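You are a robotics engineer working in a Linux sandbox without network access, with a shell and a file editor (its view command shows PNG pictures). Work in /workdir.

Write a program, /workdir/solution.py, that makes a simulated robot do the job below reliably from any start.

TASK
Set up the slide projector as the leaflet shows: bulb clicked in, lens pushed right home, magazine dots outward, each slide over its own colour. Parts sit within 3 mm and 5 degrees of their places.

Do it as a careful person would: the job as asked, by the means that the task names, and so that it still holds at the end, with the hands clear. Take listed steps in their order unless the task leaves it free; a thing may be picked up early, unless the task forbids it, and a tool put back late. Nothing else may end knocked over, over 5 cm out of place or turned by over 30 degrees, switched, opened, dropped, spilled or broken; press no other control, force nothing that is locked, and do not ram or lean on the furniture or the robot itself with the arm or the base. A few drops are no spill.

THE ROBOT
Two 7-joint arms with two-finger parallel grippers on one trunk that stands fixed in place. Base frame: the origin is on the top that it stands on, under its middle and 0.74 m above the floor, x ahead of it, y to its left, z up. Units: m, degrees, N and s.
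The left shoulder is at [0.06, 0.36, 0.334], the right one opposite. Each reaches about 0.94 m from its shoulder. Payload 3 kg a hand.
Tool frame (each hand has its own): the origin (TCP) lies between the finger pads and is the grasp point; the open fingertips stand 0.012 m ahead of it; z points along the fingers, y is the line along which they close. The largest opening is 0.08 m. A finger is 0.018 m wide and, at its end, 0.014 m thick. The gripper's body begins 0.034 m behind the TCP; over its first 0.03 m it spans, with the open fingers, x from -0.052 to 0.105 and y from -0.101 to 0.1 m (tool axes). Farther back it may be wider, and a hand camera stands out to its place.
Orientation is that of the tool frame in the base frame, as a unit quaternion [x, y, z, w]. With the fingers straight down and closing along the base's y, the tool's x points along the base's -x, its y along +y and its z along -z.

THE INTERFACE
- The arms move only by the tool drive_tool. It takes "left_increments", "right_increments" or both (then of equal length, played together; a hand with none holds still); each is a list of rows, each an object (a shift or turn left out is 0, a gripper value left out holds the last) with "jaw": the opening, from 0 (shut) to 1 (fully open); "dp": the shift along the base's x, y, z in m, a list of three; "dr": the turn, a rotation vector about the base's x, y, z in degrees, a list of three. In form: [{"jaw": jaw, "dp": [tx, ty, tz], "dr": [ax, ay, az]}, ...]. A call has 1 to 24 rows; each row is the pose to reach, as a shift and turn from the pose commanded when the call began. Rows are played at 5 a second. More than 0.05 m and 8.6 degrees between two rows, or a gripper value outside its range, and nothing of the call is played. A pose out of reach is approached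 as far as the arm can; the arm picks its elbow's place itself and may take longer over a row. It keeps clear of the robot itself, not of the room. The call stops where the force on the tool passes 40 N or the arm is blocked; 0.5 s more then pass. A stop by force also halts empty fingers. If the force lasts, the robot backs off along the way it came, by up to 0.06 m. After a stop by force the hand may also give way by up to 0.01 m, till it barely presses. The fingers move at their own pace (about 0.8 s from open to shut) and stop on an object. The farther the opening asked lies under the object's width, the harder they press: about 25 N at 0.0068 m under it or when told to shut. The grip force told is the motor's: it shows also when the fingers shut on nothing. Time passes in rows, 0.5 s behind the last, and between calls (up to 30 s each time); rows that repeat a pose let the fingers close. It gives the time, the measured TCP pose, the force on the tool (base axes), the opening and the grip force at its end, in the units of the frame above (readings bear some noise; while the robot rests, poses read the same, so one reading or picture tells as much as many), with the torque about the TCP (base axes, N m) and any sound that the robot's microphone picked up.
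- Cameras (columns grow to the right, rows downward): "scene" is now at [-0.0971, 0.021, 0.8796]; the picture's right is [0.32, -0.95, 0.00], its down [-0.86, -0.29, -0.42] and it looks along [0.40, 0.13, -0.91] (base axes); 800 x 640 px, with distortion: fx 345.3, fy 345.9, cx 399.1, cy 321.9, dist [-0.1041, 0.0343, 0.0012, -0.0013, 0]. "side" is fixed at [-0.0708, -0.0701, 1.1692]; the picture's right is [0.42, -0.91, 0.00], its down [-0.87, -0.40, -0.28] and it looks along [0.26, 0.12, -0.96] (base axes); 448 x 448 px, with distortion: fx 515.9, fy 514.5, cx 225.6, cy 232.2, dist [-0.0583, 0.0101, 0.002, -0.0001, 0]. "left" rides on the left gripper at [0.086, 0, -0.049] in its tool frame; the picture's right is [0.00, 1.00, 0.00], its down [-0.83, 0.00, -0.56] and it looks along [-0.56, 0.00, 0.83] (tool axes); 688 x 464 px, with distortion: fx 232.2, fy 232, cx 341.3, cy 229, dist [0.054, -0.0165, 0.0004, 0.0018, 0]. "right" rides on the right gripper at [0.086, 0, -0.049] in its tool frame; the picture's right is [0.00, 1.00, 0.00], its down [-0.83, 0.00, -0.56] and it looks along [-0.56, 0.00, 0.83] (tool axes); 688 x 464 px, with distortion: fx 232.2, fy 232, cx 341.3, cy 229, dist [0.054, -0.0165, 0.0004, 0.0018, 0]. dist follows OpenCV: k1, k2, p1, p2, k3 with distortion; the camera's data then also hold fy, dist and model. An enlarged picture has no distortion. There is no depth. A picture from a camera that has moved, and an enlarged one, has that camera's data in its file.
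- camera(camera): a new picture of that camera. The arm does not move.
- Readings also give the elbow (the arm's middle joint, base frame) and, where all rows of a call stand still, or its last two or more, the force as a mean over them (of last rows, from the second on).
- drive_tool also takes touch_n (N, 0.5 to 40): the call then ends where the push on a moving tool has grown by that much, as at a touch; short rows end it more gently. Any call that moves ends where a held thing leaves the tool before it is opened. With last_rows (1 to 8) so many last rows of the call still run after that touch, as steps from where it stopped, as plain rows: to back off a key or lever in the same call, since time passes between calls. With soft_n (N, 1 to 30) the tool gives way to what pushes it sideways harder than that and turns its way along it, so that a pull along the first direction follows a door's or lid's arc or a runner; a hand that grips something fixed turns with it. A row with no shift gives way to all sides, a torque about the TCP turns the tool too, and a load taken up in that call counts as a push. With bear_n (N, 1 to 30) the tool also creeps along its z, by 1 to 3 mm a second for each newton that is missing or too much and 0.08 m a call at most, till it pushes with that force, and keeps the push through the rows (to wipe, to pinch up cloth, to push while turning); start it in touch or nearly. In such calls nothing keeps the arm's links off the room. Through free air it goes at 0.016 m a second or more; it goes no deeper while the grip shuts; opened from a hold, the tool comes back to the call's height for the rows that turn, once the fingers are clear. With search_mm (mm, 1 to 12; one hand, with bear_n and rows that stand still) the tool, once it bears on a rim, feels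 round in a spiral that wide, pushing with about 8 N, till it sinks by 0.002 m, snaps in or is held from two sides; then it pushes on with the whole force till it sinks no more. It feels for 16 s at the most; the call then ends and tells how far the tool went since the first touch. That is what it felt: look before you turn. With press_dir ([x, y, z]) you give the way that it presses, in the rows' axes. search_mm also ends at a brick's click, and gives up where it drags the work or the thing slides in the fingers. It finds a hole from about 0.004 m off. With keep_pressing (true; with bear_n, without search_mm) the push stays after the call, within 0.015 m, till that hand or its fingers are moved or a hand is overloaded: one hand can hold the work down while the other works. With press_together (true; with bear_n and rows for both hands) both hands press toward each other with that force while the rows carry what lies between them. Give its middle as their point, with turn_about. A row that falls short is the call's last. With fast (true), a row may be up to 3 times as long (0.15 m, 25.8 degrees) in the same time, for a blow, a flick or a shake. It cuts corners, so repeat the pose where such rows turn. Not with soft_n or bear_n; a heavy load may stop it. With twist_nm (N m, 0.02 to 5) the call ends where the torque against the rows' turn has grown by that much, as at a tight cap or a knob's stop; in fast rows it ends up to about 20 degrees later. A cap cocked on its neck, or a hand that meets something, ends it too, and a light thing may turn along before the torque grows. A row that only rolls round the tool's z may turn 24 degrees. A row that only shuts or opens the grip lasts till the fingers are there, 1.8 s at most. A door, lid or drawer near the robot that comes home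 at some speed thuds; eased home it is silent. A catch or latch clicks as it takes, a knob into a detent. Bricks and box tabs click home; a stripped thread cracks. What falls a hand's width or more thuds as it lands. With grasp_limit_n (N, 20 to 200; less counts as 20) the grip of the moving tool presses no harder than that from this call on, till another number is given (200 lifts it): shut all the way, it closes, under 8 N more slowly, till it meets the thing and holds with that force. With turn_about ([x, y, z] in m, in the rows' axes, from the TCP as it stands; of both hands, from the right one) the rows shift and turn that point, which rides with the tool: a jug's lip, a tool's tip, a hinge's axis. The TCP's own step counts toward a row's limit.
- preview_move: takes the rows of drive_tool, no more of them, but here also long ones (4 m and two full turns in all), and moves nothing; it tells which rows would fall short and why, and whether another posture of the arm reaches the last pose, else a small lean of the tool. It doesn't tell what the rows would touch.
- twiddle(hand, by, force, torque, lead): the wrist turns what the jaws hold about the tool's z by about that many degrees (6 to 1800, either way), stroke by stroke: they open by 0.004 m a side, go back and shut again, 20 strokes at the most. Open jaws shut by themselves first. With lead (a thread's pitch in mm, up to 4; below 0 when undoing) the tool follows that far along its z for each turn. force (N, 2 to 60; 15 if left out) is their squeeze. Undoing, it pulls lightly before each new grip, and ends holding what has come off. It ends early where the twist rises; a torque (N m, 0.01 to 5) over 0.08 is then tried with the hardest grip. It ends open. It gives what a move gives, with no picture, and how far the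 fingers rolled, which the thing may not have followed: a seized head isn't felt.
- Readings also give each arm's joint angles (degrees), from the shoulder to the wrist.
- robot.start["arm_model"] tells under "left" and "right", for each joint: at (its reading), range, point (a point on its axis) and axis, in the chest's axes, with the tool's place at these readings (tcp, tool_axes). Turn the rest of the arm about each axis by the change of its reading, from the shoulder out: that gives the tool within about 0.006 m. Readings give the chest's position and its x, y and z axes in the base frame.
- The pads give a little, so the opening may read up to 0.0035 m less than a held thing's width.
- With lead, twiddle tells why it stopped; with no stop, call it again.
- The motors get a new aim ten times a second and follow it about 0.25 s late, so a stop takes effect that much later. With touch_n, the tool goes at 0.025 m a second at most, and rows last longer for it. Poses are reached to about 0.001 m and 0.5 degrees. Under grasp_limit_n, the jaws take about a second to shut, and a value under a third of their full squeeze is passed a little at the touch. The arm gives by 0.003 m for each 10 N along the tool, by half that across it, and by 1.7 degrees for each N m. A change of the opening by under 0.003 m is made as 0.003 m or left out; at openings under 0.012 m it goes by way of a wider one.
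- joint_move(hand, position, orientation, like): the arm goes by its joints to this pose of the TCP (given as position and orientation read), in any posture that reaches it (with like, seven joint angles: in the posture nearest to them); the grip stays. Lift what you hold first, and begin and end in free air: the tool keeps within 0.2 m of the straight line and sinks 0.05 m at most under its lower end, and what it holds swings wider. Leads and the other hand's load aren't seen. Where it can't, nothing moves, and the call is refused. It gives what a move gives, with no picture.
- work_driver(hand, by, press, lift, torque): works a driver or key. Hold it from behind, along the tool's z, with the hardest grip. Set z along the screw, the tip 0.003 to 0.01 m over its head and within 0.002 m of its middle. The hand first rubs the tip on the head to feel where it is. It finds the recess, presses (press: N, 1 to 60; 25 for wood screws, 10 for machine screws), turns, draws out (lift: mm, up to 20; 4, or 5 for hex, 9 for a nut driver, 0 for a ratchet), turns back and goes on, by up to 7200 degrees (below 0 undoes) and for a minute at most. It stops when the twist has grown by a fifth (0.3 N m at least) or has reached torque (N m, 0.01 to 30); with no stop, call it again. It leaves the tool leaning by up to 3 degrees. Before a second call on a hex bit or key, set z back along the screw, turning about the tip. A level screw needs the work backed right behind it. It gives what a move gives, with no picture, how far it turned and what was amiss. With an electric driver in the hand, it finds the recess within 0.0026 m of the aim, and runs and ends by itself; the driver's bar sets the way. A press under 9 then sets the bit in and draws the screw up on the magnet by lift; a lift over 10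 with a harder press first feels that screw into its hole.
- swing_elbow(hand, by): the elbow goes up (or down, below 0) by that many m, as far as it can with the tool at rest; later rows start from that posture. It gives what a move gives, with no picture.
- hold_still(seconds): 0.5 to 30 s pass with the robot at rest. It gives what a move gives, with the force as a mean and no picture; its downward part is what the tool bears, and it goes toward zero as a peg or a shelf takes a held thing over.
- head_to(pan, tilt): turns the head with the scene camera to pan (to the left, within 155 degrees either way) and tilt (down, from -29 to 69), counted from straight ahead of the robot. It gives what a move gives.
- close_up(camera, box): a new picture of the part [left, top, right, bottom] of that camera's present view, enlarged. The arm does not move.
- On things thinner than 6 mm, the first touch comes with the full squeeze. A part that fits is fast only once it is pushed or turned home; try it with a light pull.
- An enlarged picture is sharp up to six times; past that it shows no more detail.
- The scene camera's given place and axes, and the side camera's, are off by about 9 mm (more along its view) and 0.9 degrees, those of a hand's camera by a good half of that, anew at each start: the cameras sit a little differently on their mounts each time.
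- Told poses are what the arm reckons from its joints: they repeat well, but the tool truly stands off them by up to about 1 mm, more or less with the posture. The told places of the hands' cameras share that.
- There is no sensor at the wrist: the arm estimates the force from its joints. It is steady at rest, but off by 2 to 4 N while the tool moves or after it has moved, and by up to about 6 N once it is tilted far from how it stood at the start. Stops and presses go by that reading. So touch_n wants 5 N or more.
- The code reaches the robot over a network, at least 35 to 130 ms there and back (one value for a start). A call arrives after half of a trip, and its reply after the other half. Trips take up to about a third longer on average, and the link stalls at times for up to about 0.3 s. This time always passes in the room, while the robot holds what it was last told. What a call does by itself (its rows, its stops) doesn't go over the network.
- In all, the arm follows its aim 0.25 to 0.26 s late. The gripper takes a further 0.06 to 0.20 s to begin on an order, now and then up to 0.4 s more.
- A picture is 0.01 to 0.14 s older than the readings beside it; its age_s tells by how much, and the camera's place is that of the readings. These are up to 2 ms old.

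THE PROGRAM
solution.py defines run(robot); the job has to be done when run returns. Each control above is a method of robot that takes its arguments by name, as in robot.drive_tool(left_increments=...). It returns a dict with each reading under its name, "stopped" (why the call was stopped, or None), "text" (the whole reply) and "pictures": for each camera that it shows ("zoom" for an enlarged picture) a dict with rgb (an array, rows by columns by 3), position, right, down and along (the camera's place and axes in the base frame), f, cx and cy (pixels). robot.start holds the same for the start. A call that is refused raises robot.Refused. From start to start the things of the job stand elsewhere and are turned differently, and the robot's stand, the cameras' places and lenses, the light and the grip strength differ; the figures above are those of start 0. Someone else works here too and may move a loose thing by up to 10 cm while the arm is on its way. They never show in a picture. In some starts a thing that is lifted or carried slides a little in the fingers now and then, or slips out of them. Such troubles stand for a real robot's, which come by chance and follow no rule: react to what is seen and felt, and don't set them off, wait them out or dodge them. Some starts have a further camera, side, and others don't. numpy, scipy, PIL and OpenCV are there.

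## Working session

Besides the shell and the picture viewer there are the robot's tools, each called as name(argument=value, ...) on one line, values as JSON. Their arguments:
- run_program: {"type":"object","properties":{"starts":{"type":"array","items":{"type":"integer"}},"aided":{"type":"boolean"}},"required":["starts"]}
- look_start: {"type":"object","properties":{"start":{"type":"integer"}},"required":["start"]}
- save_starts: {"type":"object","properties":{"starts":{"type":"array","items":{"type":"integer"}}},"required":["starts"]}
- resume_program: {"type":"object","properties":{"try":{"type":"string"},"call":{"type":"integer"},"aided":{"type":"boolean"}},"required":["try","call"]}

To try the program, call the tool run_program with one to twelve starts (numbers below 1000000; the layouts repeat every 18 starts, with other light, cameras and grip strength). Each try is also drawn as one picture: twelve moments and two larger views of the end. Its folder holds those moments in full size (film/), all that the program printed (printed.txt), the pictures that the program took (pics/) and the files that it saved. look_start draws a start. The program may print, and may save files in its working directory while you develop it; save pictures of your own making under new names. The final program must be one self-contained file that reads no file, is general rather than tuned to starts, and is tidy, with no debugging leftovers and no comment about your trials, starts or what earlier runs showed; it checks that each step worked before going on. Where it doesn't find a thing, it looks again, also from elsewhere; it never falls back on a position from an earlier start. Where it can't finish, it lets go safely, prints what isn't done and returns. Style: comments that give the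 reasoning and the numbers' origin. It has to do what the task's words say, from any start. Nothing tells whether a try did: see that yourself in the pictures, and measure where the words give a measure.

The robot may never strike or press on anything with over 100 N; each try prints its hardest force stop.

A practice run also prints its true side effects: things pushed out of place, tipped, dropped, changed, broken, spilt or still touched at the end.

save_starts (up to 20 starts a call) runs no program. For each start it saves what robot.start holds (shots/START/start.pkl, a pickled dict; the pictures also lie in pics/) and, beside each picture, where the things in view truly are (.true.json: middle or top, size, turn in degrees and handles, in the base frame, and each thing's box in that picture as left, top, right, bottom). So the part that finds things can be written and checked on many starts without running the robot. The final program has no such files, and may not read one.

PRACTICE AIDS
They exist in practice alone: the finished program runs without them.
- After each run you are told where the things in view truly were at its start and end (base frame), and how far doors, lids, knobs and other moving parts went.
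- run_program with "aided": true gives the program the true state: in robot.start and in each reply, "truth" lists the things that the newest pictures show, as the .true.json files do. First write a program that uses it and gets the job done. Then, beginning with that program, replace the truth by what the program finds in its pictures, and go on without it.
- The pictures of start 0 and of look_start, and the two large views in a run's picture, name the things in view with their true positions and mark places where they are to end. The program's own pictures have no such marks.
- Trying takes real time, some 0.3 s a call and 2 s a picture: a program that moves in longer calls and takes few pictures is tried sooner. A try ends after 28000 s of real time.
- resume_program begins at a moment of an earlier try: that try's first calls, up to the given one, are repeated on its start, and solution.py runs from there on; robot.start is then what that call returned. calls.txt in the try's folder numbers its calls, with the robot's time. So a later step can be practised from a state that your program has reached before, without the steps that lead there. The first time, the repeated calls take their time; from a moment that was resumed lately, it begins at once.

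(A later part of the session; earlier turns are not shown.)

```bash
cd /workdir && cat src/head.py src/room.py src/edges.py | cut -c1-220
```

```text
import itertools
import re
from collections import namedtuple

import cv2
import numpy as np
from scipy import ndimage
from scipy.spatial import ConvexHull
from scipy.spatial.transform import Rotation

CHANCE = np.random.default_rng(0)  # for searches that are to go another way when they are repeated




# ---------------------------------------------------------------- what may collide
def box(x0, x1, y0, y1, z0, z1):
    """A box from its limits in mm, as (pose, half sizes in m)."""
    low, high = np.array([x0, y0, z0]) / 1000, np.array([x1, y1, z1]) / 1000
    return pose((low + high) / 2), np.abs(high - low) / 2


def placed(T, boxes):
    return [(T @ B, half) for B, half in boxes]


def stacked(boxes):
    return np.array([B for B, _ in boxes]), np.array([half for _, half in boxes])


def chain(*balls):
    """Balls (x, y, z, radius in mm) strung 35 mm apart at most along the given ones."""
    balls = np.array(balls, float)
    out = [balls[:1]]
    for a, b in zip(balls, balls[1:]):
        n = int(np.ceil(np.linalg.norm(b[:3] - a[:3]) / 35))
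        out.append(a + np.arange(1, n + 1)[:, None] / n * (b - a))
    return np.vstack(out) / 1000


# The arm's hull, link by link in the frames of link_frames, measured in pictures of the arm.
LINK_BALLS = [chain((0, 0, -170, 58), (0, -25, -85, 60), (0, -72, 0, 60), (0, -5, 0, 58)),
              chain((0, 0, 72, 60), (0, -85, 25, 60), (0, -170, 0, 58)),
              chain((0, 0, -115, 58), (10, 10, -60, 60), (82, 55, 0, 58), (82, 0, 0, 56)),
              chain((0, 0, 55, 58), (-72, 60, 10, 60), (-82, 110, 0, 58)),
              chain((0, 0, -245, 58), (0, 12, -195, 58), (0, 72, -130, 36), (0, 88, -60, 36), (0, 76, 0, 54)),
              chain((0, 0, 5, 54), (88, 28, 0, 54), (88, -15, 0, 48)),
              chain((0, 0, 72, 47))]
BALLS = np.vstack(LINK_BALLS)
BALL_LINK = np.concatenate([np.full(len(b), i) for i, b in enumerate(LINK_BALLS)])
# What stands still of the robot: the arms' feet, and the head's pole with its plate.
FRAME_BALLS = np.vstack([chain((0, 0, 0, 72), (0, 0, 50, 66), (0, 0, 141, 56)) + np.append(foot, 0) for foot in FOOT.values()]
                        + [chain((0, 0, 15, 58)), chain((-12, 0, 100, 28), (-150, 0, 950, 34))])
FOOT_BOXES = [box(-154, 0, -66, 66, 0, 14), box(-130, 10, -64, 64, 0, 75), box(-110, 0, -48, 48, 0, 110)] + [
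    part for side in (1, -1) for part in placed(turn("z", side * 11), [box(-125, 20, 0, side * 93.5, 0, 14),
                                                                        box(0, 32, 0, side * 82, 0, 14)])]
FRAME_BOXES = [part for foot in FOOT.values() for part in placed(pose(foot), FOOT_BOXES)] + [box(-130, 72, -30, 30, 40, 105)]
# The arms' own control keeps a hand, but not its fingers, out of a column about each foot, as preview_move tells.
# The hand's body and rear block have to stay 12 mm farther out than its camera. The columns are set 5 mm too
# slim here, since narrow ways are avoided anyway and the control itself is asked before each approach.
KEEP_OUT = np.vstack([chain((65, 354, 30, 82), (65, 354, 190, 82)), chain((65, -360, 30, 88), (65, -360, 190, 88))])
# Body, rear block, camera, its bracket and the wrist's handle, in the tool frame.
HAND_BOXES = [box(-22, 22, -102, 102, -112, -34), box(-53, -22, -46, 46, -86, -44), box(72, 106, -15, 15, -82, -41),
              box(22, 80, -8, 8, -102, -64), box(-30, 30, -95, 95, -148, -112)]


def room_boxes(near, far):
    """The room about a table with these corners: the wall 55 mm behind it, and the neighbours' tables and things."""
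    return [box(far[0] * 1000 + 45, 2000, -2000, 2000, -500, 2000), box(-1000, 1000, far[1] * 1000 + 250, 2000, -500, 220),
            box(-1000, 1000, near[1] * 1000 - 250, -2000, -500, 220)]


def hand_boxes(width):
    """The hand with its fingers at this opening (m); a finger's shank bends outward behind the pad."""
    w = width * 500
    return HAND_BOXES + [box(-x, x, s * (w + y0), s * (w + y1), z0, z1) for s in (1, -1) for x, y0, y1, z0, z1
                         in ((9, 0, 14.4, -6, 12), (9.5, 8, 21, -15, -6), (10.5, 10, 27, -34, -15))]


def arm_balls(frames):
    """Centres of the hull's balls, (n, balls, 3)."""
    F = frames[:, BALL_LINK]
    return np.einsum("nbij,bj->nbi", F[..., :3, :3], BALLS[:, :3]) + F[..., :3, 3]


def ball_gap(centres, radii, others):
    """Least gap between moving balls (n, b, 3) and balls (x, y, z, r), which are fixed or move too."""
    others = np.broadcast_to(others, (len(centres),) + others.shape[-2:])
    d2 = ((centres ** 2).sum(-1)[:, :, None] + (others[..., :3] ** 2).sum(-1)[:, None]
          - 2 * centres @ others[..., :3].transpose(0, 2, 1))
    return (np.sqrt(np.maximum(d2, 0)) - radii[:, None] - others[:, None, :, 3]).min((1, 2))


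def ball_box_gap(centres, radii, frames, halves):
    """Least gap between balls (n or 1, b, 3) and boxes (n or 1, k, 4, 4)."""
    local = (centres[:, None] - frames[:, :, None, :3, 3]) @ frames[:, :, :3, :3]
    out = np.abs(local) - halves[:, None]
    depth = np.minimum(np.maximum(np.maximum(out[..., 0], out[..., 1]), out[..., 2]), 0)
    out = np.maximum(out, 0)
    return (np.sqrt(np.einsum("nkbi,nkbi->nkb", out, out)) + depth - radii).min((1, 2))


def box_gap(moving, moving_halves, fixed, fixed_halves, enough=0.06):
    """Least gap between moving boxes (n, k, 4, 4) and fixed ones, by separating axes, told up to `enough`."""
    offset = np.einsum("mji,nkmj->nkmi", fixed[:, :3, :3], moving[:, :, None, :3, 3] - fixed[:, :3, 3])
    rough = (np.linalg.norm(np.maximum(np.abs(offset) - fixed_halves, 0), axis=-1)
             - np.linalg.norm(moving_halves, axis=1)[:, None])
    n, k, m = np.nonzero(rough < enough)
    gap = np.full(len(moving), enough)
    if len(n):
        t, a, b = offset[n, k, m], fixed_halves[m], moving_halves[k]
        C = fixed[m, :3, :3].transpose(0, 2, 1) @ moving[n, k, :3, :3]
        A = np.abs(C)
        best = np.maximum((np.abs(t) - a - np.einsum("pij,pj->pi", A, b)).max(1),
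                          (np.abs(np.einsum("pi,pij->pj", t, C)) - b - np.einsum("pi,pij->pj", a, A)).max(1))
        i1, i2 = [1, 2, 0], [2, 0, 1]
        across = (np.abs(t[:, i2, None] * C[:, i1] - t[:, i1, None] * C[:, i2])
                  - a[:, i1, None] * A[:, i2] - a[:, i2, None] * A[:, i1]
                  - b[:, None, i1] * A[:, :, i2] - b[:, None, i2] * A[:, :, i1])
        length = np.sqrt(np.maximum(1 - C ** 2, 1e-9))
        best = np.maximum(best, np.where(length > 0.1, across / length, -1).max((1, 2)))
        np.minimum.at(gap, n, best)
    return gap


def corners(boxes):
    """The eight corners of each box, in one list."""
    return np.vstack([apply(T, SIGNS * half) for T, half in boxes])


class Space:
    """The room, the robot's frame and the resting arm, as one moving arm meets them."""

    def __init__(self, hand, boxes, other_angles, other_boxes):
        self.hand = hand
        self.room = stacked(FRAME_BOXES + list(boxes))
        frames = link_frames(OTHER[hand], other_angles)
        self.fixed = np.vstack([FRAME_BALLS, np.column_stack([arm_balls(frames)[0], BALLS[:, 3]])])
        self.other_tool = stacked(placed(frames[0, 7], other_boxes))

    def tool_gaps(self, tools, hull):
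        """For the hand's boxes at tool poses (n, 4, 4): the gaps to the room's things, to the robot's stand and to the table."""
        boxes, halves = stacked(hull)
        boxes = tools[:, None] @ boxes
        low = (boxes[..., 2, 3] - (np.abs(boxes[..., 2, :3]) * halves).sum(-1)).min(1)
        stand = ball_box_gap(FRAME_BALLS[None, :, :3], FRAME_BALLS[:, 3], boxes, halves)
        for some, more in ((np.s_[:2], 0.012), (np.s_[2:len(HAND_BOXES)], 0)):
            stand = np.minimum(stand, ball_box_gap(KEEP_OUT[None, :, :3], KEEP_OUT[:, 3] + more, boxes[:, some], halves[some]))
        return np.array([box_gap(boxes, halves, *self.room), stand, low])

    def link_gaps(self, angles, hull):
        """Gap of the links to the room, and of the arm and hand to the robot's two arms."""
        frames = link_frames(self.hand, angles)
        centres, radii = arm_balls(frames), BALLS[:, 3]
        boxes, halves = stacked(hull)
        boxes = frames[:, 7, None] @ boxes
        far, inner, fore = BALL_LINK >= 2, BALL_LINK <= 3, BALL_LINK == 4
        outer = np.arange(len(BALLS)) >= np.argmax(fore) + 3  # the forearm's root always lies near the upper arm
        room = np.minimum(ball_box_gap(centres[:, far], radii[far], self.room[0][None], self.room[1]),
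                          (centres[:, far, 2] - radii[far]).min(1))
        own = np.concatenate([centres, np.broadcast_to(radii[:, None], centres.shape[:2] + (1,))], -1)
        other = self.fixed[len(FRAME_BALLS):]
        robot = np.min([ball_gap(centres[:, far], radii[far], self.fixed),
                        ball_gap(centres[:, outer], radii[outer], own[:, BALL_LINK <= 1]),
                        ball_box_gap(centres[:, far], radii[far], self.other_tool[0][None], self.other_tool[1]),
                        ball_box_gap(other[None, :, :3], other[:, 3], boxes, halves),
                        ball_box_gap(centres[:, inner], radii[inner], boxes, halves),
                        # The hand's corner may come near the forearm beside it; the joints' ranges allow for that.
                        ball_box_gap(centres[:, fore], radii[fore], boxes, halves) + 0.015], 0)
        return room, robot

    def gaps(self, angles, hull):
        """For each posture, the gaps of each kind. That to the robot's arms comes last."""
        room, robot = self.link_gaps(angles, hull)
        tools = link_frames(self.hand, angles)[:, 7]
        boxes, halves = stacked(hull)
        fence = np.minimum(tools[:, 0, 3] + 0.12, 0.78 - tools[:, 2, 3])  # behind the table and up by the head, nothing has been seen
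        return np.array([room, fence, *self.tool_gaps(tools, hull),
                         np.minimum(robot, box_gap(tools[:, None] @ boxes, halves, *self.other_tool))])

    def best_posture(self, ways, hull, near=None, limit=np.inf):
        """The cheapest of several ways for the tool, and the posture to begin it in: (cost, index, angles).

        A way is (cost, tool poses). A posture costs for its twist, for joints near their limits and for narrow
        gaps, all along the way. The index is None if no way costs less than the limit.
        """
        found = []
        for index, (cost, poses) in enumerate(ways):
            start = postures(self.hand, poses[-1]) if cost < limit else []
            if not len(start):
                continue
            line = [start[np.argsort(strain(start))[:40:2]]]
            for T in poses[-2::-1]:
                ahead = follow(self.hand, line[-1], T)
                line = [q[np.isfinite(ahead[:, 0])] for q in line + [ahead]]
                if not len(line[0]):
                    break
            line = np.stack(line[::-1], 1)
            costs = cost + strain(line).max(1) + (np.abs(np.diff(line, axis=1)).max((1, 2), initial=0) / 50) ** 2
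            if near is not None:
                costs += np.abs(line[:, 0] - near).max(1) / 150
            found += [(c, index, q) for c, q in zip(costs, line) if c < limit]
        found.sort(key=lambda entry: entry[0])
        best = (limit, None, None)
        for first in range(0, min(len(found), 240), 12):
            batch = [entry for entry in found[first:first + 12] if entry[0] < best[0]]
            if not batch:
                break
            gaps = np.array(self.link_gaps(np.vstack([line for _, _, line in batch]), hull))
            for (cost, index, line), (room, robot) in zip(batch, gaps.reshape(2, len(batch), -1).min(2).T):
                cost += narrowness(room, 0.012, 0.05) + narrowness(robot, 0.013, 0.045)
                if cost < best[0]:
                    best = (cost, index, line[0])
        return best

    def route(self, start, goal, hull):
        """Corners of a way in joint space that keeps clear (less so only near an end that isn't), or None."""
        ends = np.array([start, goal])
        end_gaps = self.gaps(ends, hull)

        def free(a, b):
            line = a + np.linspace(0, 1, int(np.abs(b - a).max() / 3) + 2)[:, None] * (b - a)
            # From each end's own gap of each kind, the demand grows by half a millimetre for each degree travelled.
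            away = np.abs(line[:, None] - ends).max(-1) * 0.0005
            need = np.minimum((end_gaps[:, None] - 0.002 + away).min(-1), [[0.03]] * 5 + [[0.02]])
            return all((self.gaps(line[i], hull) >= need[:, i]).all() for i in (np.s_[::-5], np.s_[:]))

        def shortened(way):
            kept, i = [], 0
            while i < len(way) - 1:
                i = next(j for j in range(len(way) - 1, i, -1) if j == i + 1 or free(way[i], way[j]))
                kept.append(way[i])
            return kept

        if free(start, goal):
            return [goal]
        # Grow a tree from each end. Their first branches go straight up, which mostly does it.
        trees = [([start], [-1]), ([goal], [-1])]
        for nodes, parents in trees:
            for _ in range(3):
                above = follow(self.hand, nodes[-1], shift(z=0.06) @ tool_pose(self.hand, nodes[-1]))[0]
                if ((above > LOW + 3) & (above < HIGH - 3)).all() and free(nodes[-1], above):
                    parents.append(len(nodes) - 1)
                    nodes.append(above)
        pairs = sorted(itertools.product(range(len(trees[0][0])), range(len(trees[1][0]))), key=sum)[1:]
        for attempt in range(800):
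            if not pairs:
                side = attempt % 2
                (nodes, parents), (far_nodes, _) = trees[side], trees[1 - side]
                centre = start + CHANCE.random() * (goal - start)
                aim = centre + CHANCE.random() * (EASY - centre) + CHANCE.normal(size=7) * (15 + attempt * 0.1)
                aim = np.clip(aim, LOW + 6, HIGH - 6)
                i = int(np.argmin(np.linalg.norm(np.array(nodes) - aim, axis=1)))
                new = nodes[i] + (aim - nodes[i]) * min(1, CHANCE.uniform(15, 60) / np.abs(aim - nodes[i]).max())
                if not free(nodes[i], new):
                    continue
                nodes.append(new)
                parents.append(i)
                j = int(np.argmin(np.linalg.norm(np.array(far_nodes) - new, axis=1)))
                pairs = [(j, len(nodes) - 1) if side else (len(nodes) - 1, j)]
            pair = pairs.pop(0)
            if free(trees[0][0][pair[0]], trees[1][0][pair[1]]):
                halves = []
                for (nodes, parents), i in zip(trees, pair):
                    halves.append([nodes[i]])
                    while parents[i] >= 0:
                        i = parents[i]
                        halves[-1].append(nodes[i])
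                return shortened(halves[0][::-1] + halves[1])
        return None


EASY = np.array([0, -15, 0, 125, 0, 70, -45.0])  # elbow up, wrist straight, the last joint in mid range


def strain(angles):
< truncated lines 277-305 >
....get(colour, spots[:0]), spots])
        self.key = self.key or (colour, spots.mean(0))

    def edge(self, points, along, normal1, normal2, radius=0.0, tone=(0, 0, 0), outline=False, printed=False):
        points = np.atleast_2d(points) / 1000
        for side in (1, -1) if radius else (0,):
            columns = [along, normal1, normal2, tone, [radius / 1000, side, outline, printed]]
            self.rows.append(np.hstack([points] + [np.broadcast_to(c, (len(points), np.shape(c)[-1])) for c in columns]))

    def line(self, a, b, *args, **kwargs):
        a, b = np.array(a, float), np.array(b, float)
        n = max(1, int(round(np.linalg.norm(b - a) / self.spacing)))
        self.edge(a + (np.arange(n)[:, None] + 0.5) / n * (b - a), unit(b - a), *args, **kwargs)

    def solid(self, corners):
        planes = ConvexHull(np.array(corners, float) / 1000).equations
        self.solids.append(np.unique(planes.round(7), axis=0))

    def block(self, x0, x1, y0, y1, z0, z1, radius=0.0, edges=True, **kwargs):
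        low, high = np.minimum([x0, y0, z0], [x1, y1, z1]), np.maximum([x0, y0, z0], [x1, y1, z1])
        middle, half = (low + high) / 2, (high - low) / 2 - radius
        self.solid([middle + s * (half + radius * axis) for s in SIGNS for axis in np.eye(3)])
        for i, j, k in ((0, 1, 2), (1, 2, 0), (2, 0, 1)) if edges else ():
            for s in SIGNS[SIGNS[:, i] < 0]:
                n1, n2 = np.eye(3)[j] * s[j], np.eye(3)[k] * s[k]
                a = middle + s * half
                self.line(a, a + 2 * half * np.eye(3)[i], n1, n2, radius, **kwargs)

    def bar(self, section, start, end, axes, ends=True, **kwargs):
        """A convex section (a, b) drawn out from start to end; axes names the axes of a, b and the length."""
        A = np.eye(3)[["xyz".index(c) for c in axes]]
        section = np.array(section, float)
        self.solid([np.append(p, c) @ A for p in section for c in (start, end)])
        sides = np.roll(section, -1, 0) - section
        normals = unit(sides[:, ::-1] * [1, -1])
        normals *= np.sign((normals * (section - section.mean(0))).sum(1))[:, None]
        normals = np.column_stack([normals, np.zeros(len(section))]) @ A
        for i, p in enumerate(section):
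            self.line(np.append(p, start) @ A, np.append(p, end) @ A, normals[i - 1], normals[i], **kwargs)
            for c, way in ((start, np.sign(start - end)), (end, np.sign(end - start))) if ends else ():
                self.line(np.append(p, c) @ A, np.append(p + sides[i], c) @ A, normals[i], way * A[2], **kwargs)

    def ring(self, centre, axis, r, at, normal1, normal2, radius=0.0, **kwargs):
        """A circular edge about an axis; the normals are (outward, along the axis)."""
        u, v, w = np.roll(np.eye(3), -"xyz".index(axis) - 1, 0)
        angle = np.linspace(0, 2 * np.pi, max(8, int(2 * np.pi * r / self.spacing)), endpoint=False)[:, None]
        out = np.cos(angle) * u + np.sin(angle) * v
        n1, n2 = (unit(n[0] * out + n[1] * w) for n in (normal1, normal2))
        self.edge(centre + at * w + r * out, np.cross(w, out), n1, n2, radius, **kwargs)
        return centre + at * w + r * out

    def drum(self, centre, axis, r, start, end, rims=(True, True), flanks=True, hides=True, **kwargs):
        u, v, w = np.roll(np.eye(3), -"xyz".index(axis) - 1, 0)
        centre = np.array(centre, float)
        if hides:
            self.solid([centre + c * w + r * (np.cos(a) * u + np.sin(a) * v)
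                        for a in np.arange(16) * np.pi / 8 for c in (start, end)])
        if flanks:
            self.line(centre + start * w, centre + end * w, [0, 0, 0], [0, 0, 0], r, **kwargs)
        for shown, at, way in zip(rims, (start, end), (-1, 1)):
            if shown:
                self.ring(centre, axis, r, at, (1, 0), (0, way), **kwargs)

    def seen_from(self, eye):
        """Edge points as seen from eye, their directions, outward normals and tones, and which of them show."""
        rows = np.vstack(self.rows)
        points, along, n1, n2, tone = (rows[:, i:i + 3] for i in range(0, 15, 3))
        radius, side, outline, printed = rows[:, 15:].T
        view = eye - points
        across = view - (view * along).sum(1)[:, None] * along
        distance = np.maximum(np.linalg.norm(across, axis=1), 1e-6)
        across /= distance[:, None]
        lean = np.minimum(radius / distance, 1)[:, None]
        out = lean * across + np.sqrt(1 - lean ** 2) * side[:, None] * np.cross(along, across)
        front1, front2 = (n1 * view).sum(1) > 0, (n2 * view).sum(1) > 0
        rounded = radius > 0
        shows = np.where(rounded, ((out * n1).sum(1) >= 0) & ((out * n2).sum(1) >= 0),
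                         np.where(outline > 0, front1 != front2, front1 | front2))
        shows &= distance > 0.25 * np.linalg.norm(view, axis=1)  # an edge seen end-on tells nothing
        shows &= (printed == 0) | ((n1 * unit(view)).sum(1) > 0.3)  # nor does print on a face seen edge-on
        points = points + radius[:, None] * out
        shows[shows] = ~hidden(points[shows], eye, self.solids)
        tone = tone * (rounded | (front1 != front2))[:, None]
        return points, along, np.where(rounded[:, None], out, n1 + n2), tone, shows


def hidden(points, eye, solids, skin=0.0003):
    """Which points have a convex solid between them and the eye; a solid's skin doesn't hide."""
    out = np.zeros(len(points), bool)
    for planes in solids:
        here = points @ planes[:, :3].T + planes[:, 3] + skin
        there = planes[:, :3] @ eye + planes[:, 3] + skin
        with np.errstate(divide="ignore", invalid="ignore"):
            cross = here / (here - there)
        enter = np.where(here > 0, np.where(there > 0, 2, cross), 0).max(1)
        leave = np.where((there > 0) & (here <= 0), cross, 1).min(1)
        out |= enter < leave
    return out


def box_solids(boxes):
    """Boxes as convex solids."""
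    return [np.column_stack([n, -n @ T[:3, 3] - np.tile(half, 2)])
            for T, half in boxes for n in [np.vstack([T[:3, :3].T, -T[:3, :3].T])]]


def told_pose(picture):
    return squared(pose(picture["position"], np.array([picture["right"], picture["down"], picture["along"]]).T))


class Shot:
    """An enlarged picture (these have no distortion) and where it was taken from."""

    def __init__(self, picture, T):
        self.pose = T
        self.rgb = np.asarray(picture["rgb"])
        self.f, self.centre = picture["f"], np.array([picture["cx"], picture["cy"]])
        self.size = np.array(self.rgb.shape[1::-1])
        self.boxes, self.balls = [], np.zeros((0, 4))  # the robot's own parts, which may be in the way
        r, g, b = np.moveaxis(np.log(cv2.GaussianBlur(self.rgb.astype(np.float32), (0, 0), 0.8) + 30), -1, 0)
        # Brightness, warmth and greenness. Shade changes only the first, so the two others weigh more.
        self.channels = np.dstack([(r + g + b) / 3, (r - b) * 1.2, (g - (r + b) / 2) * 1.5])

    @property
    def eye(self):
        return self.pose[:3, 3]

    def project(self, points):
        local = ((points - self.eye).reshape(-1, 3) @ self.pose[:3, :3]).reshape(np.shape(points))
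        return local[..., :2] / np.maximum(local[..., 2:], 1e-4) * self.f + self.centre

    def rays(self, pixels):
        xy = (np.asarray(pixels, float) - self.centre) / self.f
        return np.concatenate([xy, np.ones_like(xy[..., :1])], -1) @ self.pose[:3, :3].T

    def on_level(self, pixels, z):
        """Where the pixels' rays meet the level z."""
        rays = self.rays(pixels)
        return self.eye + rays * ((z - self.eye[2]) / np.minimum(rays[..., 2], -1e-3))[..., None]

    def sees(self, points, screens=(), border=4):
        pixels = self.project(points)
        ok = ((pixels > border) & (pixels < self.size - 1 - border)).all(1)
        ok[ok] = ~hidden(points[ok], self.eye, box_solids(self.boxes) + list(screens))
        if len(self.balls):
            way = points - self.eye
            to_ball = self.balls[:, :3] - self.eye
            s = np.clip(way @ to_ball.T / (way ** 2).sum(1)[:, None], 0, 1)
            miss = np.linalg.norm(s[..., None] * way[:, None] - to_ball, axis=-1)
            ok &= (miss > self.balls[:, 3]).all(1)
        return ok

    def sample(self, image, pixels):
        flat = pixels.reshape(-1, pixels.shape[-2], 2).astype(np.float32)
        values = cv2.remap(image, flat[..., 0], flat[..., 1], cv2.INTER_LINEAR, borderMode=cv2.BORDER_REPLICATE)
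        return values.reshape(pixels.shape[:-1] + image.shape[2:])


class Marks:
    """For each visible edge point of a posed shape: the picture's best edges across it, within `reach` (m)."""

    def __init__(self, shape, T, shot, reach, screens=(), most=900):
        points, along, outward, tone, shows = shape.seen_from(apply(inv(T), shot.eye))
        self.expected = shows.sum()
        shows[shows] = shot.sees(apply(T, points[shows]), screens)
        self.index = np.nonzero(shows)[0]
        if len(self.index) > most:
            self.index = self.index[np.linspace(0, len(self.index) - 1, most).astype(int)]
        self.shot, self.points, self.share = shot, points[self.index], shows.sum() / max(self.expected, 1)
        along, outward, tone = along[self.index], outward[self.index], tone[self.index]
        self.pixels = shot.project(apply(T, self.points))
        if not len(self.index):
            return
        tangent = unit(shot.project(apply(T, self.points + 1e-4 * along)) - self.pixels + 1e-12)
        self.normal = tangent[:, ::-1] * [1, -1]
        beyond = shot.project(apply(T, self.points + 1e-4 * outward)) - self.pixels
        self.normal *= np.where((beyond * self.normal).sum(1) < 0, -1, 1)[:, None]
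        self.scale = shot.f / np.median(apply(inv(shot.pose) @ T, self.points)[:, 2])  # pixels for a metre
        n = int(np.ceil(max(reach * self.scale, 3))) + 2
        across = self.pixels[:, None] + np.arange(-n, n + 1)[:, None] * self.normal[:, None]
        profile = np.mean([shot.sample(shot.channels, across + s * tangent[:, None]) for s in range(-4, 5, 2)], 0)
        step = profile[:, :-2] - profile[:, 2:]
        slope = np.linalg.norm(step, axis=-1)
        left, middle, right = slope[:, :-2], slope[:, 1:-1], slope[:, 2:]
        # Any clear edge counts about the same; a step of 0.06 (a few grey levels) counts half.
        strength = np.where((middle > left) & (middle >= right), middle ** 2 / (middle ** 2 + 0.06 ** 2), 0)
        strength *= np.where((step[:, 1:-1] * tone[:, None]).sum(-1) < 0, 0.1, 1)
        offset = np.arange(-n + 2, n - 1) + 0.5 * (left - right) / np.minimum(left - 2 * middle + right, -1e-9)
        best = np.argsort(-strength, 1)[:, :6]
        self.strength = np.take_along_axis(strength, best, 1)
        self.offset = np.where(self.strength > 0, np.take_along_axis(offset, best, 1), 1e3)

    def shifts(self, T):
        """How far each point moves across its edge, in pixels, if the part stands at T."""
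        return ((self.shot.project(apply(T, self.points)) - self.pixels) * self.normal).sum(1)

    def slopes(self, T, axes):
        """The points' shifts for each metre along, and radian about, these axes (a pose in the shape's frame)."""
        return np.stack([self.shifts(T @ axes @ twist(d * 1e-6) @ inv(axes)) * 1e6 for d in np.eye(6)], 1)

    def width(self, blur):
        return max(blur * self.scale, 0.8)

    def agreement(self, shifts, blur):
        """For each point and edge, 0 to 1: how well that edge of the picture lies within about `blur` (m) of it."""
        return self.strength / (1 + ((self.offset - shifts[:, None]) / self.width(blur)) ** 2) ** 2

    def scores(self, moves, slopes, blur):
        """The summed agreement for many moves at once, from some 200 of the points."""
        every = len(self.index) // 200 + 1
        shifts = np.float32(moves @ slopes[::every].T / self.width(blur))
        best = np.zeros_like(shifts)
        for strength, offset in zip(np.float32(self.strength[::every].T), np.float32(self.offset[::every].T / self.width(blur))):
            np.maximum(best, strength / np.square(1 + np.square(offset - shifts)), out=best)
        return best.mean(1) * len(self.index)


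def fit(shape, T, shots, spread, reach, screens=(), axes=None, blur=0.00025, seed=0):
    """Move a shape until its edges lie on the pictures' edges.

    spread is how far the true pose may be from T, in m and degrees, along and about the given axes (a pose;
    the base's axes through the shape's origin if left out); reach is how far the edges are sought. Gives the
    pose, the share of the visible edge points that found an edge there, and the share that was in view.
    """
    spread = np.append(spread[:3], np.radians(spread[3:])) + 1e-7
    prior = pose(T[:3, 3]) if axes is None else axes
    axes = inv(T) @ prior
    rng = np.random.default_rng(seed)

    def departure(T):
        D = inv(prior) @ T @ axes
        return np.append(D[:3, 3], Rotation.from_matrix(D[:3, :3]).as_rotvec())

    for stage in range(4):
        marks = [m for m in (Marks(shape, T, s, reach, screens) for s in shots) if len(m.index) >= 8]
        if not marks:
            return T, 0.0, 0.0
        slopes = [m.slopes(T, axes) for m in marks]
        count = sum(len(m.index) for m in marks)
        move, start = np.zeros(6), departure(T)
        if stage == 0 and reach > 0.001:
            # Parallel edges make false fits, so try many poses at once and close in on the best few.
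            leverage = np.sqrt(np.mean(np.vstack([(J / m.scale) ** 2 for J, m in zip(slopes, marks)]), 0))
            step, kept = np.minimum(spread, 0.4 * reach / (leverage + 1e-9)), np.zeros((1, 6))
            for narrow in (1, 0.45, 0.2, 0.1):
                tries = np.vstack([kept, kept[rng.integers(len(kept), size=500)] + rng.normal(size=(500, 6)) * step * narrow])
                score = sum(m.scores(tries, J, max(reach * narrow * 0.25, blur)) for J, m in zip(slopes, marks)) / count
                kept = tries[np.argsort(0.002 * (((tries + start) / spread) ** 2).sum(1) - score)[:12]]
            move = kept[0]
        for width in (2.5, 2, 1.5, 1, 1, 1) if stage < 2 else (1, 1, 1):
            H, g = np.diag(spread ** -2.0), -(move + start) / spread ** 2
            for J, m in zip(slopes, marks):
                shifts = J @ move
                w = m.agreement(shifts, blur * width)
                pull = (w * (m.offset - shifts[:, None])).sum(1) / (w.sum(1) + 1e-9)
                # Neighbouring points err alike, so ten of them count as one measurement.
                w = w.max(1) / m.width(blur) ** 2 * 0.1
                H += (J.T * w) @ J
                g += J.T @ (w * pull)
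            move = move + np.linalg.solve(H, g)
        T = squared(T @ axes @ twist(move) @ inv(axes))
        reach = max(reach / 3, 4 * blur)
    found = sum(m.agreement(J @ move, 2 * blur).max(1).sum() for J, m in zip(slopes, marks)) / count
    return T, found, max(m.share for m in marks)
```

```bash
cd /workdir && cat src/parts.py src/search.py
```

```text
# ---------------------------------------------------------------- the parts
# All sizes are in mm. They were measured by fitting these edge models to enlarged pictures.
X, Y, Z = np.eye(3)
O = np.zeros(3)
DARK, WARM, COOL = (-1, 0, 0), (0, 1, 0), (0, -1, 0)  # tones, against the wood


def fingers_shape(width):
    """The fingers' clearest lines as the hand's own camera sees them, in the tool frame."""
    s = Shape(0.7)
    for side in (1, -1):
        for a, b in (((9, 9.3, -5), (9, 9.3, 7)), ((9, 14.26, -5), (9, 14.15, 7)), ((9, 1.5, 9.5), (9, 12.5, 9.5)),
                     ((-9, 1.5, -5.4), (-9, 6.5, -5.4)), ((8, 7.96, -6), (-8, 7.96, -6)),
                     ((9.2, 16.08, -7), (9.2, 24.5, -20)), ((9.2, 8.58, -7), (9.2, 15.4, -18)),
                     ((-9.2, 8.6, -7), (-9.2, 14.5, -18))):
            s.line(*((np.array([a, b]) + Y * width * 500) * [1, side, 1]), X, X)
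    return s


def feet_shape():
    """The outline of the arms' foot plates on the table, as the head's camera sees it."""
    outline = [(72, 0), (69, 20), (60.5, 37.5), (48, 52.5), (34.5, 62.5), (24, 69.5), (15, 83), (9, 90), (3, 94), (-5, 94),
               (-135, 68), (-146, 51), (-152, 33), (-154.5, 15), (-154.5, -15), (-152, -33), (-146, -51), (-135, -70)]
    s = Shape(3.0)
    for foot in FOOT.values():
        points = [foot * 1000 + [x, -y * np.sign(foot[1]), 0] for x, y in outline]
            s.line(a, b, Z, Z)
    return s


AXIS_Y, AXIS_Z = 42, 84  # the projector's optical axis, in its frame: x toward the lens, z up from the table
SOCKET_X, CONDENSER_X, FILTER_X, TRAY_Y = -93, -54, -18, -54
PITCH = 22  # of the magazine's slots and dots
WINDOW = (17.3, 11.5)  # half the width and height of a slide's picture


def projector_shape():
    s = Shape()
    s.block(-125, 125, -95, 95, -10, 50, 6)
    s.block(-113, 3, AXIS_Y - 36, AXIS_Y + 36, 47, 58.2, 2.5)
    s.block(-113, 3, AXIS_Y - 36, AXIS_Y + 36, 50, 51, outline=True)
    socket = np.array([SOCKET_X, AXIS_Y, 0])
    s.drum(socket, "z", 13, 58, 70, hides=False)
    s.drum(socket, "z", 13, 58, 66.5, rims=(False, False), flanks=False)
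    s.ring(socket, "z", 8.2, 70, (0, 1), (-1, 1))
    for side in (1, -1):
        for x, half in ((CONDENSER_X, 8.4), (FILTER_X, 5.9)):
            back = [(30.5, 58), (30.5, 83.8), (28.6, 83.8), (26.4, 80.4), (26.4, 58)]
            s.bar([(AXIS_Y + side * y, z) for y, z in back], x - half, x + half, "yzx")
            for way in (1, -1):
                cheek = [(0, 58), (0, 83.8), (0.8, 83.8), (3, 80.4), (3, 58)]
                s.bar([(x + way * (half - d), z) for d, z in cheek], AXIS_Y + side * 20.2, AXIS_Y + side * 26.4, "xzy")
        wall = [(0, 50), (0, 59), (2.2, 59), (4.1, 56.6), (4.1, 50)]
        s.bar([(side * (64 - d), z) for d, z in wall], TRAY_Y - 34.2, TRAY_Y + 34.2, "xzy")
        s.bar([(TRAY_Y + side * (34.2 - d), z) for d, z in wall], -60, 60, "yzx", ends=False)
    s.block(14, 36, AXIS_Y - 34, AXIS_Y + 34, 45, 118, 3)
    s.block(13.7, 15, AXIS_Y - 17, AXIS_Y + 17, 72, 96)
    barrel = np.array([0, AXIS_Y, AXIS_Z])
    s.drum(barrel, "x", 24.5, 36, 78, rims=(False, True), hides=False)
    s.drum(barrel, "x", 24.5, 36, 73.5, rims=(False, False), flanks=False)
    s.ring(barrel, "x", 20.5, 78, (0, 1), (-1, 1))
    s.ring(barrel, "x", 18.5, 76, (-1, 1), (-1, 0))
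    # Only what shows whether or not the parts are in.
    s.paint("enamel", 75, 117, -87, 5, 50, 50)
    s.paint("enamel", -117, -75, -87, -5, 50, 50)
    s.paint("enamel", 10, 117, 87, 87, 50, 50)
    for way in (1, -1):
        s.paint("not enamel", way * 150, way * 150, -80, 0, 25, 25)
        s.paint("not enamel", 10, 110, way * 120, way * 120, 25, 25)
    return s


PROJECTOR_BOXES = ([box(-125, 125, -95, 95, 0, 50), box(-113, 3, 6, 78, 50, 58), box(-106, -80, 29, 55, 58, 70),
                    box(14, 36, 8, 76, 50, 118), box(36, 78, 17.5, 66.5, 50, 100), box(36, 78, 26, 58, 100, 108.5),
                    box(-64, 64, -88.2, -84, 50, 59), box(-64, 64, -24, -19.8, 50, 59),
                    box(-64, -60, -84, -24, 50, 59), box(60, 64, -84, -24, 50, 59)]
                   + [box(x - half, x + half, AXIS_Y + side * 20, AXIS_Y + side * 30.5, 58, 84)
                      for x, half in ((CONDENSER_X, 8.4), (FILTER_X, 5.9)) for side in (1, -1)])


def bulb_shape():
    """Along z: base, flange, glass, cap."""
    s = Shape(1.0)
    s.drum(O, "z", 7.8, -27.6, -17.6, rims=(True, False))
    s.ring(O, "z", 6.9, -28.5, (0, -1), (1, -1))
    s.drum(O, "z", 12.2, -17.6, -12.6)
    s.drum(O, "z", 13.9, -8, 20, rims=(False, False), tone=COOL)
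    s.ring(O, "z", 13.9, 18.2, (1, 0), (1, 0))
    s.ring(O, "z", 7, 20, (1, 0), (0, 1), 6.8, tone=np.add(COOL, DARK))
    s.paint("brass", -3, 3, -3, 3, -25, -18)
    s.paint("black", -4, 4, -4, 4, 24, 24)
    s.paint("glass", -7, 7, -7, 7, -2, 10)
    return s


def lens_shape():
    """Along z: the tube, then the ribbed ring with the glass in its end."""
    s = Shape(1.5)
    s.drum(O, "z", 18, -34.5, 4)
    s.ring(O, "z", 16.5, -36, (0, -1), (1, -1))
    s.drum(O, "z", 22.8, 4, 34.8)
    s.ring(O, "z", 17.8, 35.8, (0, 1), (0, 1))
    s.paint("black", -13, 13, -13, 13, 14, 28)
    s.paint("steel", -8, 8, -8, 8, -28, -12)
    for way in (1, -1):
        s.paint("not black", 0, 0, way * 42, way * 42, 10, 30)
        s.paint("not steel", 0, 0, way * 35, way * 35, -30, -10)
    return s


def plate_shape(colour, thickness, side, rounding, glass=0.0):
    """A square frame, x across it."""
    s = Shape(1.0)
    s.paint(colour, 0, 0, -22, 22, side / 2 - 1.5, side / 2 - 1.5)
    s.paint("not " + colour, 0, 0, -22, 22, side / 2 + 8, side / 2 + 8)
    for way in (1, -1):
        s.paint(colour, 0, 0, way * (side / 2 - 2), way * (side / 2 - 2), 20 if colour == "grey" else 4, 20)
        s.paint("not " + colour, way * (thickness / 2 + 5), way * (thickness / 2 + 5), -18, 18, side / 2 + 3, side / 2 + 3)
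    s.block(-thickness / 2, thickness / 2, -side / 2, side / 2, -side / 2, side / 2, rounding)
    # Seen edge-on, only its corners tell where it lies in its plane, so they get many points.
    for y, z in SIGNS[:4, 1:]:
        corner = (y * Y + z * Z) * (side / 2 - 0.3 * rounding)
        s.edge(corner + np.linspace(-1, 1, 12)[:, None] * (thickness / 2 - rounding) * X, X, y * Y, z * Z)
    for way in (1, -1):
        if glass:
            s.ring(O, "x", glass, way * thickness / 2, (0, way), (0, way))
        else:
            window = [(way * thickness / 2, y * WINDOW[0], z * WINDOW[1]) for y, z in ((1, 1), (1, -1), (-1, -1), (-1, 1), (1, 1))]
            for a, b in zip(window, window[1:]):
                s.line(a, b, way * X, way * X, printed=True)
    return s


def cover_shape():
    s = Shape()
    s.block(-62, 62, -40, 40, 0, 78)
    s.block(-25, 25, -7, 7, 73, 96, 2.5)
    s.paint("black", -18, 18, -3, 3, 91, 91)
    for way in (1, -1):
        s.paint("enamel", way * 42, way * 56, -34, 34, 78, 78)
        s.paint("enamel", -56, 56, way * 34, way * 34, 78, 78)
    return s


def magazine_shape():
    """The dots are on its -y side."""
    s = Shape()
    for k in range(-2, 4):
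        back, front = max((k - 1) * PITCH + 2, -59), min(k * PITCH - 2, 59)
        top = ([(back, 26), (back + 2, 28)] if k > -2 else [(back, 28)]) + (
            [(front - 2, 28), (front, 26)] if k < 3 else [(front, 28)])
        s.bar([(back, 0)] + top + [(front, 0)], -26.2, 26.2, "xzy", ends=False)
    for side in (1, -1):
        s.bar([(side * y, z) for y, z in ((29, 0), (29, 28), (27.6, 28), (26.2, 26.2), (26.2, 0))], -59, 59, "yzx")
    s.paint("black", -54, 54, -24, 24, 26, 26)
    for way in (1, -1):
        s.paint("not black", -54, 54, way * 45, way * 45, 14, 14)
        s.paint("not black", way * 75, way * 75, -24, 24, 14, 14)
    return s


def block_shape():
    """The wooden block with a hole for the bulb."""
    s = Shape(2.0)
    s.block(-30, 30, -30, 30, 0, 19)
    s.ring(O, "z", 8.5, 19, (0, 1), (0, 1))
    s.paint("hole", -3, 3, -3, 3, 19, 19)
    for way in (1, -1):
        s.paint("pine", way * 24, way * 24, -24, 24, 19, 19)
        s.paint("pine", -12, 12, way * 24, way * 24, 19, 19)
    return s


def leaflet_shape():
    """A card folded to a roof, the printed side toward -y."""
    s = Shape(6.0)
    s.bar([(-96.5, 0), (52, 265), (96.5, 0)], -210, 210, "yzx")
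    for z in (10, 50, 90):
        y = -96.5 + z * 148.5 / 265
        s.paint("white", -195, 195, y, y, z, z)
        s.paint("not wood", -195, 195, y, y, z, z)
    # The wall behind may be as pale as the card, so only the table serves to tell where it ends.
    s.paint("wood", -195, 195, -115, -115, 0, 0)
    s.paint("wood", -230, -230, -90, -70, 0, 0)
    s.paint("wood", 230, 230, -90, -70, 0, 0)
    return s


# ---------------------------------------------------------------- finding things by their colours
WOOD = np.float32([140, 98, 66])  # each picture is balanced so that the table shows this colour
# Brightness, warmth and greenness of each colour in such pictures, and how widely each of them scatters.
PAINTS = {"wood": (4.65, 0.69, 0.02, 0.35, 0.13, 0.05), "pine": (4.95, 0.64, 0.045, 0.18, 0.1, 0.05),
          "hole": (4.1, 0.65, 0.03, 0.35, 0.25, 0.08), "enamel": (4.9, 0.03, 0.04, 0.35, 0.12, 0.06),
          "black": (4.1, 0.17, 0, 0.3, 0.2, 0.06), "steel": (5.15, 0.2, 0.01, 0.55, 0.18, 0.06),
          "glass": (4.67, 0.25, 0.015, 0.45, 0.22, 0.06), "brass": (4.45, 1.08, 0.22, 0.6, 0.35, 0.12),
          "grey": (4.95, 0.26, 0.03, 0.4, 0.13, 0.06), "jade": (4.55, 0.03, 0.37, 0.4, 0.17, 0.13),
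          "red": (4.35, 1.2, -0.42, 0.5, 0.35, 0.18), "white": (5.3, 0.23, 0.01, 0.35, 0.15, 0.06),
          "blue": (4.5, -0.6, -0.15, 0.5, 0.4, 0.15), "yellow": (4.8, 1.3, 0.36, 0.5, 0.4, 0.16),
          "green": (4.4, 0.22, 0.5, 0.5, 0.2, 0.18)}
VIVID = ("red", "blue", "yellow", "green", "brass")  # close to, these look purer still
RIVALS = {"green": "jade", "jade": "green", "white": "grey", "grey": "white"}  # these are easily mistaken
BALL = unit([v for v in itertools.product((-1, 0, 1), repeat=3) if any(v)])  # points all round a unit ball


class Colours:
    """A picture read by its colours. What the robot and the known things cover is blotted out."""

    def __init__(self, shot):
        self.shot, self.maps = shot, {}
        pixels = shot.rgb[::4, ::4].reshape(-1, 3).astype(np.float32)
        r, g, b = np.log(pixels + 5).T
        wood = (r - b > 0.45) & (r - b < 1.2) & (abs(g - (r + b) / 2) < 0.12)
        gain = WOOD / np.median(pixels[wood], 0) if wood.mean() > 0.03 else 1.15
        r, g, b = np.moveaxis(np.log(cv2.GaussianBlur(shot.rgb.astype(np.float32), (0, 0), 0.7) * gain + 12), -1, 0)
        self.channels = np.dstack([(r + g + b) / 3, r - b, g - (r + b) / 2])
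        self.glare = np.float32(0.8) * (shot.rgb.min(-1) > 245)  # metal may mirror the lamp
        self.covered = np.zeros(shot.rgb.shape[:2], np.uint8)
        self.uncover()

    def uncover(self):
        """Leave only the robot blotted out."""
        self.covered[:] = 0
        self.cover(self.shot.boxes + FRAME_BOXES)
        for *centre, radius in self.shot.balls:
            self.blot(centre + 1.15 * radius * BALL, self.covered)

    def blot(self, points, mask):
        """Mark in a mask what lies within the outline of these points."""
        if (apply(inv(self.shot.pose), points)[:, 2] > 0.01).any():
            pixels = np.clip(self.shot.project(points), -2e4, 2e4).astype(np.int32)
            cv2.fillConvexPoly(mask, cv2.convexHull(pixels), 1)
        return mask

    def cover(self, boxes, margin=0.001):
        for T, half in boxes:
            self.blot(apply(T, SIGNS * (half + margin)), self.covered)

    def likeness(self, colour):
        """A map of how well the pixels match a colour, 0 to 1."""
        if colour not in self.maps:
            like = self.nearness(colour)
            if colour in RIVALS:
                like = like * np.minimum(like / self.nearness(RIVALS[colour]), 1)
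            self.maps[colour] = np.maximum(like, self.glare) if colour in ("grey", "steel") else like
        return self.maps[colour]

    def nearness(self, colour):
        middle, scatter = np.float32(PAINTS[colour]).reshape(2, 3)
        hue, channels = middle / scatter * np.float32([0, 1, 1]), self.channels / scatter
        if colour in VIVID:
            channels[..., 1:] /= np.maximum(channels @ hue / (hue @ hue), 1)[..., None]
        return 1 / (1 + np.square(np.square(channels - middle / scatter) @ np.ones(3, np.float32)) / 3)

    def table(self):
        """Two opposite corners of the table, a little inside its edges, from the wide stretches of wood in the picture."""
        wood = cv2.morphologyEx((cv2.blur(self.likeness("wood"), (9, 9)) > 0.4).astype(np.uint8), cv2.MORPH_OPEN, np.ones((35, 35)))
        _, labels, sizes, _ = cv2.connectedComponentsWithStats(wood)
        wood &= (sizes[:, 4] > 0.05 * wood.sum())[labels]
        points = np.vstack([self.shot.on_level(np.argwhere(wood)[::50, ::-1], 0), *FOOT.values()])[:, :2]
        return np.maximum(points.min(0) + 0.025, [-0.03, -0.8]), np.minimum(points.max(0) - 0.025, [0.9, 0.8])

    def plain(self):
        """Where the picture shows wood with no more contrast than its grain has."""
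        contrast = cv2.morphologyEx(self.channels[..., 0], cv2.MORPH_GRADIENT, np.ones((7, 7)))
        return (self.likeness("wood") > 0.3) & (contrast < 0.3) & (self.covered == 0)

    def shown(self, colour, points):
        """For each row of points, how well they show a colour. Where they are covered, that counts a little."""
        column, row = np.moveaxis(np.clip(self.shot.project(points), 0, self.shot.size - 1).round().astype(int), -1, 0)
        likeness = self.likeness(colour.split()[-1])[row, column]
        if colour.startswith("not "):
            return np.where(self.covered[row, column], np.maximum(1 - likeness, 0.7), 1 - likeness).mean(-1)
        return np.where(self.covered[row, column], 0.2 + 0.2 * likeness, likeness).mean(-1)

    def match(self, shape, poses):
        """How well a shape shows its colours at each of these poses."""
        match = np.ones(len(poses))
        for colour, spots in shape.spots.items():
            alive = match > 0.1
            match[alive] *= self.shown(colour, spots @ poses[alive, :3, :3].transpose(0, 2, 1) + poses[alive, None, :3, 3])
        return match

    def explained(self, colour, points):
        """Of the pixels in this colour that lie in or near the outline of these points, the share inside it."""
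        shows = (self.likeness(colour) > 0.3) > self.covered
        inside, near = (np.count_nonzero(self.blot(some, np.zeros_like(self.covered)) & shows)
                        for some in (points, points.mean(0) + 0.045 * BALL))
        return (inside + 10) / (near + 10)

    def candidates(self, shape, stance, area, most=5):
        """The poses in this stance, between these two corners of an area, that match best: (match, pose)."""
        def posed(places):
            poses = np.tile(SAME, (len(places), 1, 1))
            poses[:, :2, 3], poses[:, :3, :3] = places[:, :2], Rotation.from_rotvec(places[:, 2:] * Z).as_matrix()
            return poses @ stance

        colour, key = shape.key[0], apply(stance, shape.key[1])
        size = np.linalg.norm(np.vstack(list(shape.spots.values())), axis=1).max()
        step, yaws = min(size / 10, 0.015), np.radians(np.arange(0, 360, 10))
        seeds = self.shot.on_level(np.argwhere((self.likeness(colour) > 0.4) > self.covered)[:, ::-1], key[2])[:, :2]
        seeds = seeds[((seeds > area[0]) & (seeds < area[1])).all(1)]
        cells, index, counts = np.unique(np.round(seeds / step) @ [1, 1e4], return_inverse=True, return_counts=True)
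        if not len(cells):
            return []
        seeds = np.column_stack([np.bincount(index, seeds[:, i]) / counts for i in (0, 1)])
        yaws, seeds = np.tile(yaws, len(seeds)), np.repeat(seeds, len(yaws), 0)
        c, s = np.cos(yaws), np.sin(yaws)
        places = np.column_stack([seeds[:, 0] - c * key[0] + s * key[1], seeds[:, 1] - s * key[0] - c * key[1], yaws])
        match = np.concatenate([self.match(shape, posed(some)) for some in np.array_split(places, len(places) // 5000 + 1)])
        rng, found = np.random.default_rng(0), []
        while len(found) < most and match.max() > 0.14:
            best = places[np.argmax(match)]
            match[np.linalg.norm(places[:, :2] - best[:2], axis=1) < size / 2] = 0
            for narrow in (1, 0.6, 0.3):
                tries = best + np.vstack([O, rng.normal(size=(150, 3))]) * [step, step, 0.1] * narrow
                matches = self.match(shape, posed(tries))
                best = tries[np.argsort(-matches)[:8]].mean(0)
            found.append((matches.max(), posed(best[None])[0]))
        return found
```

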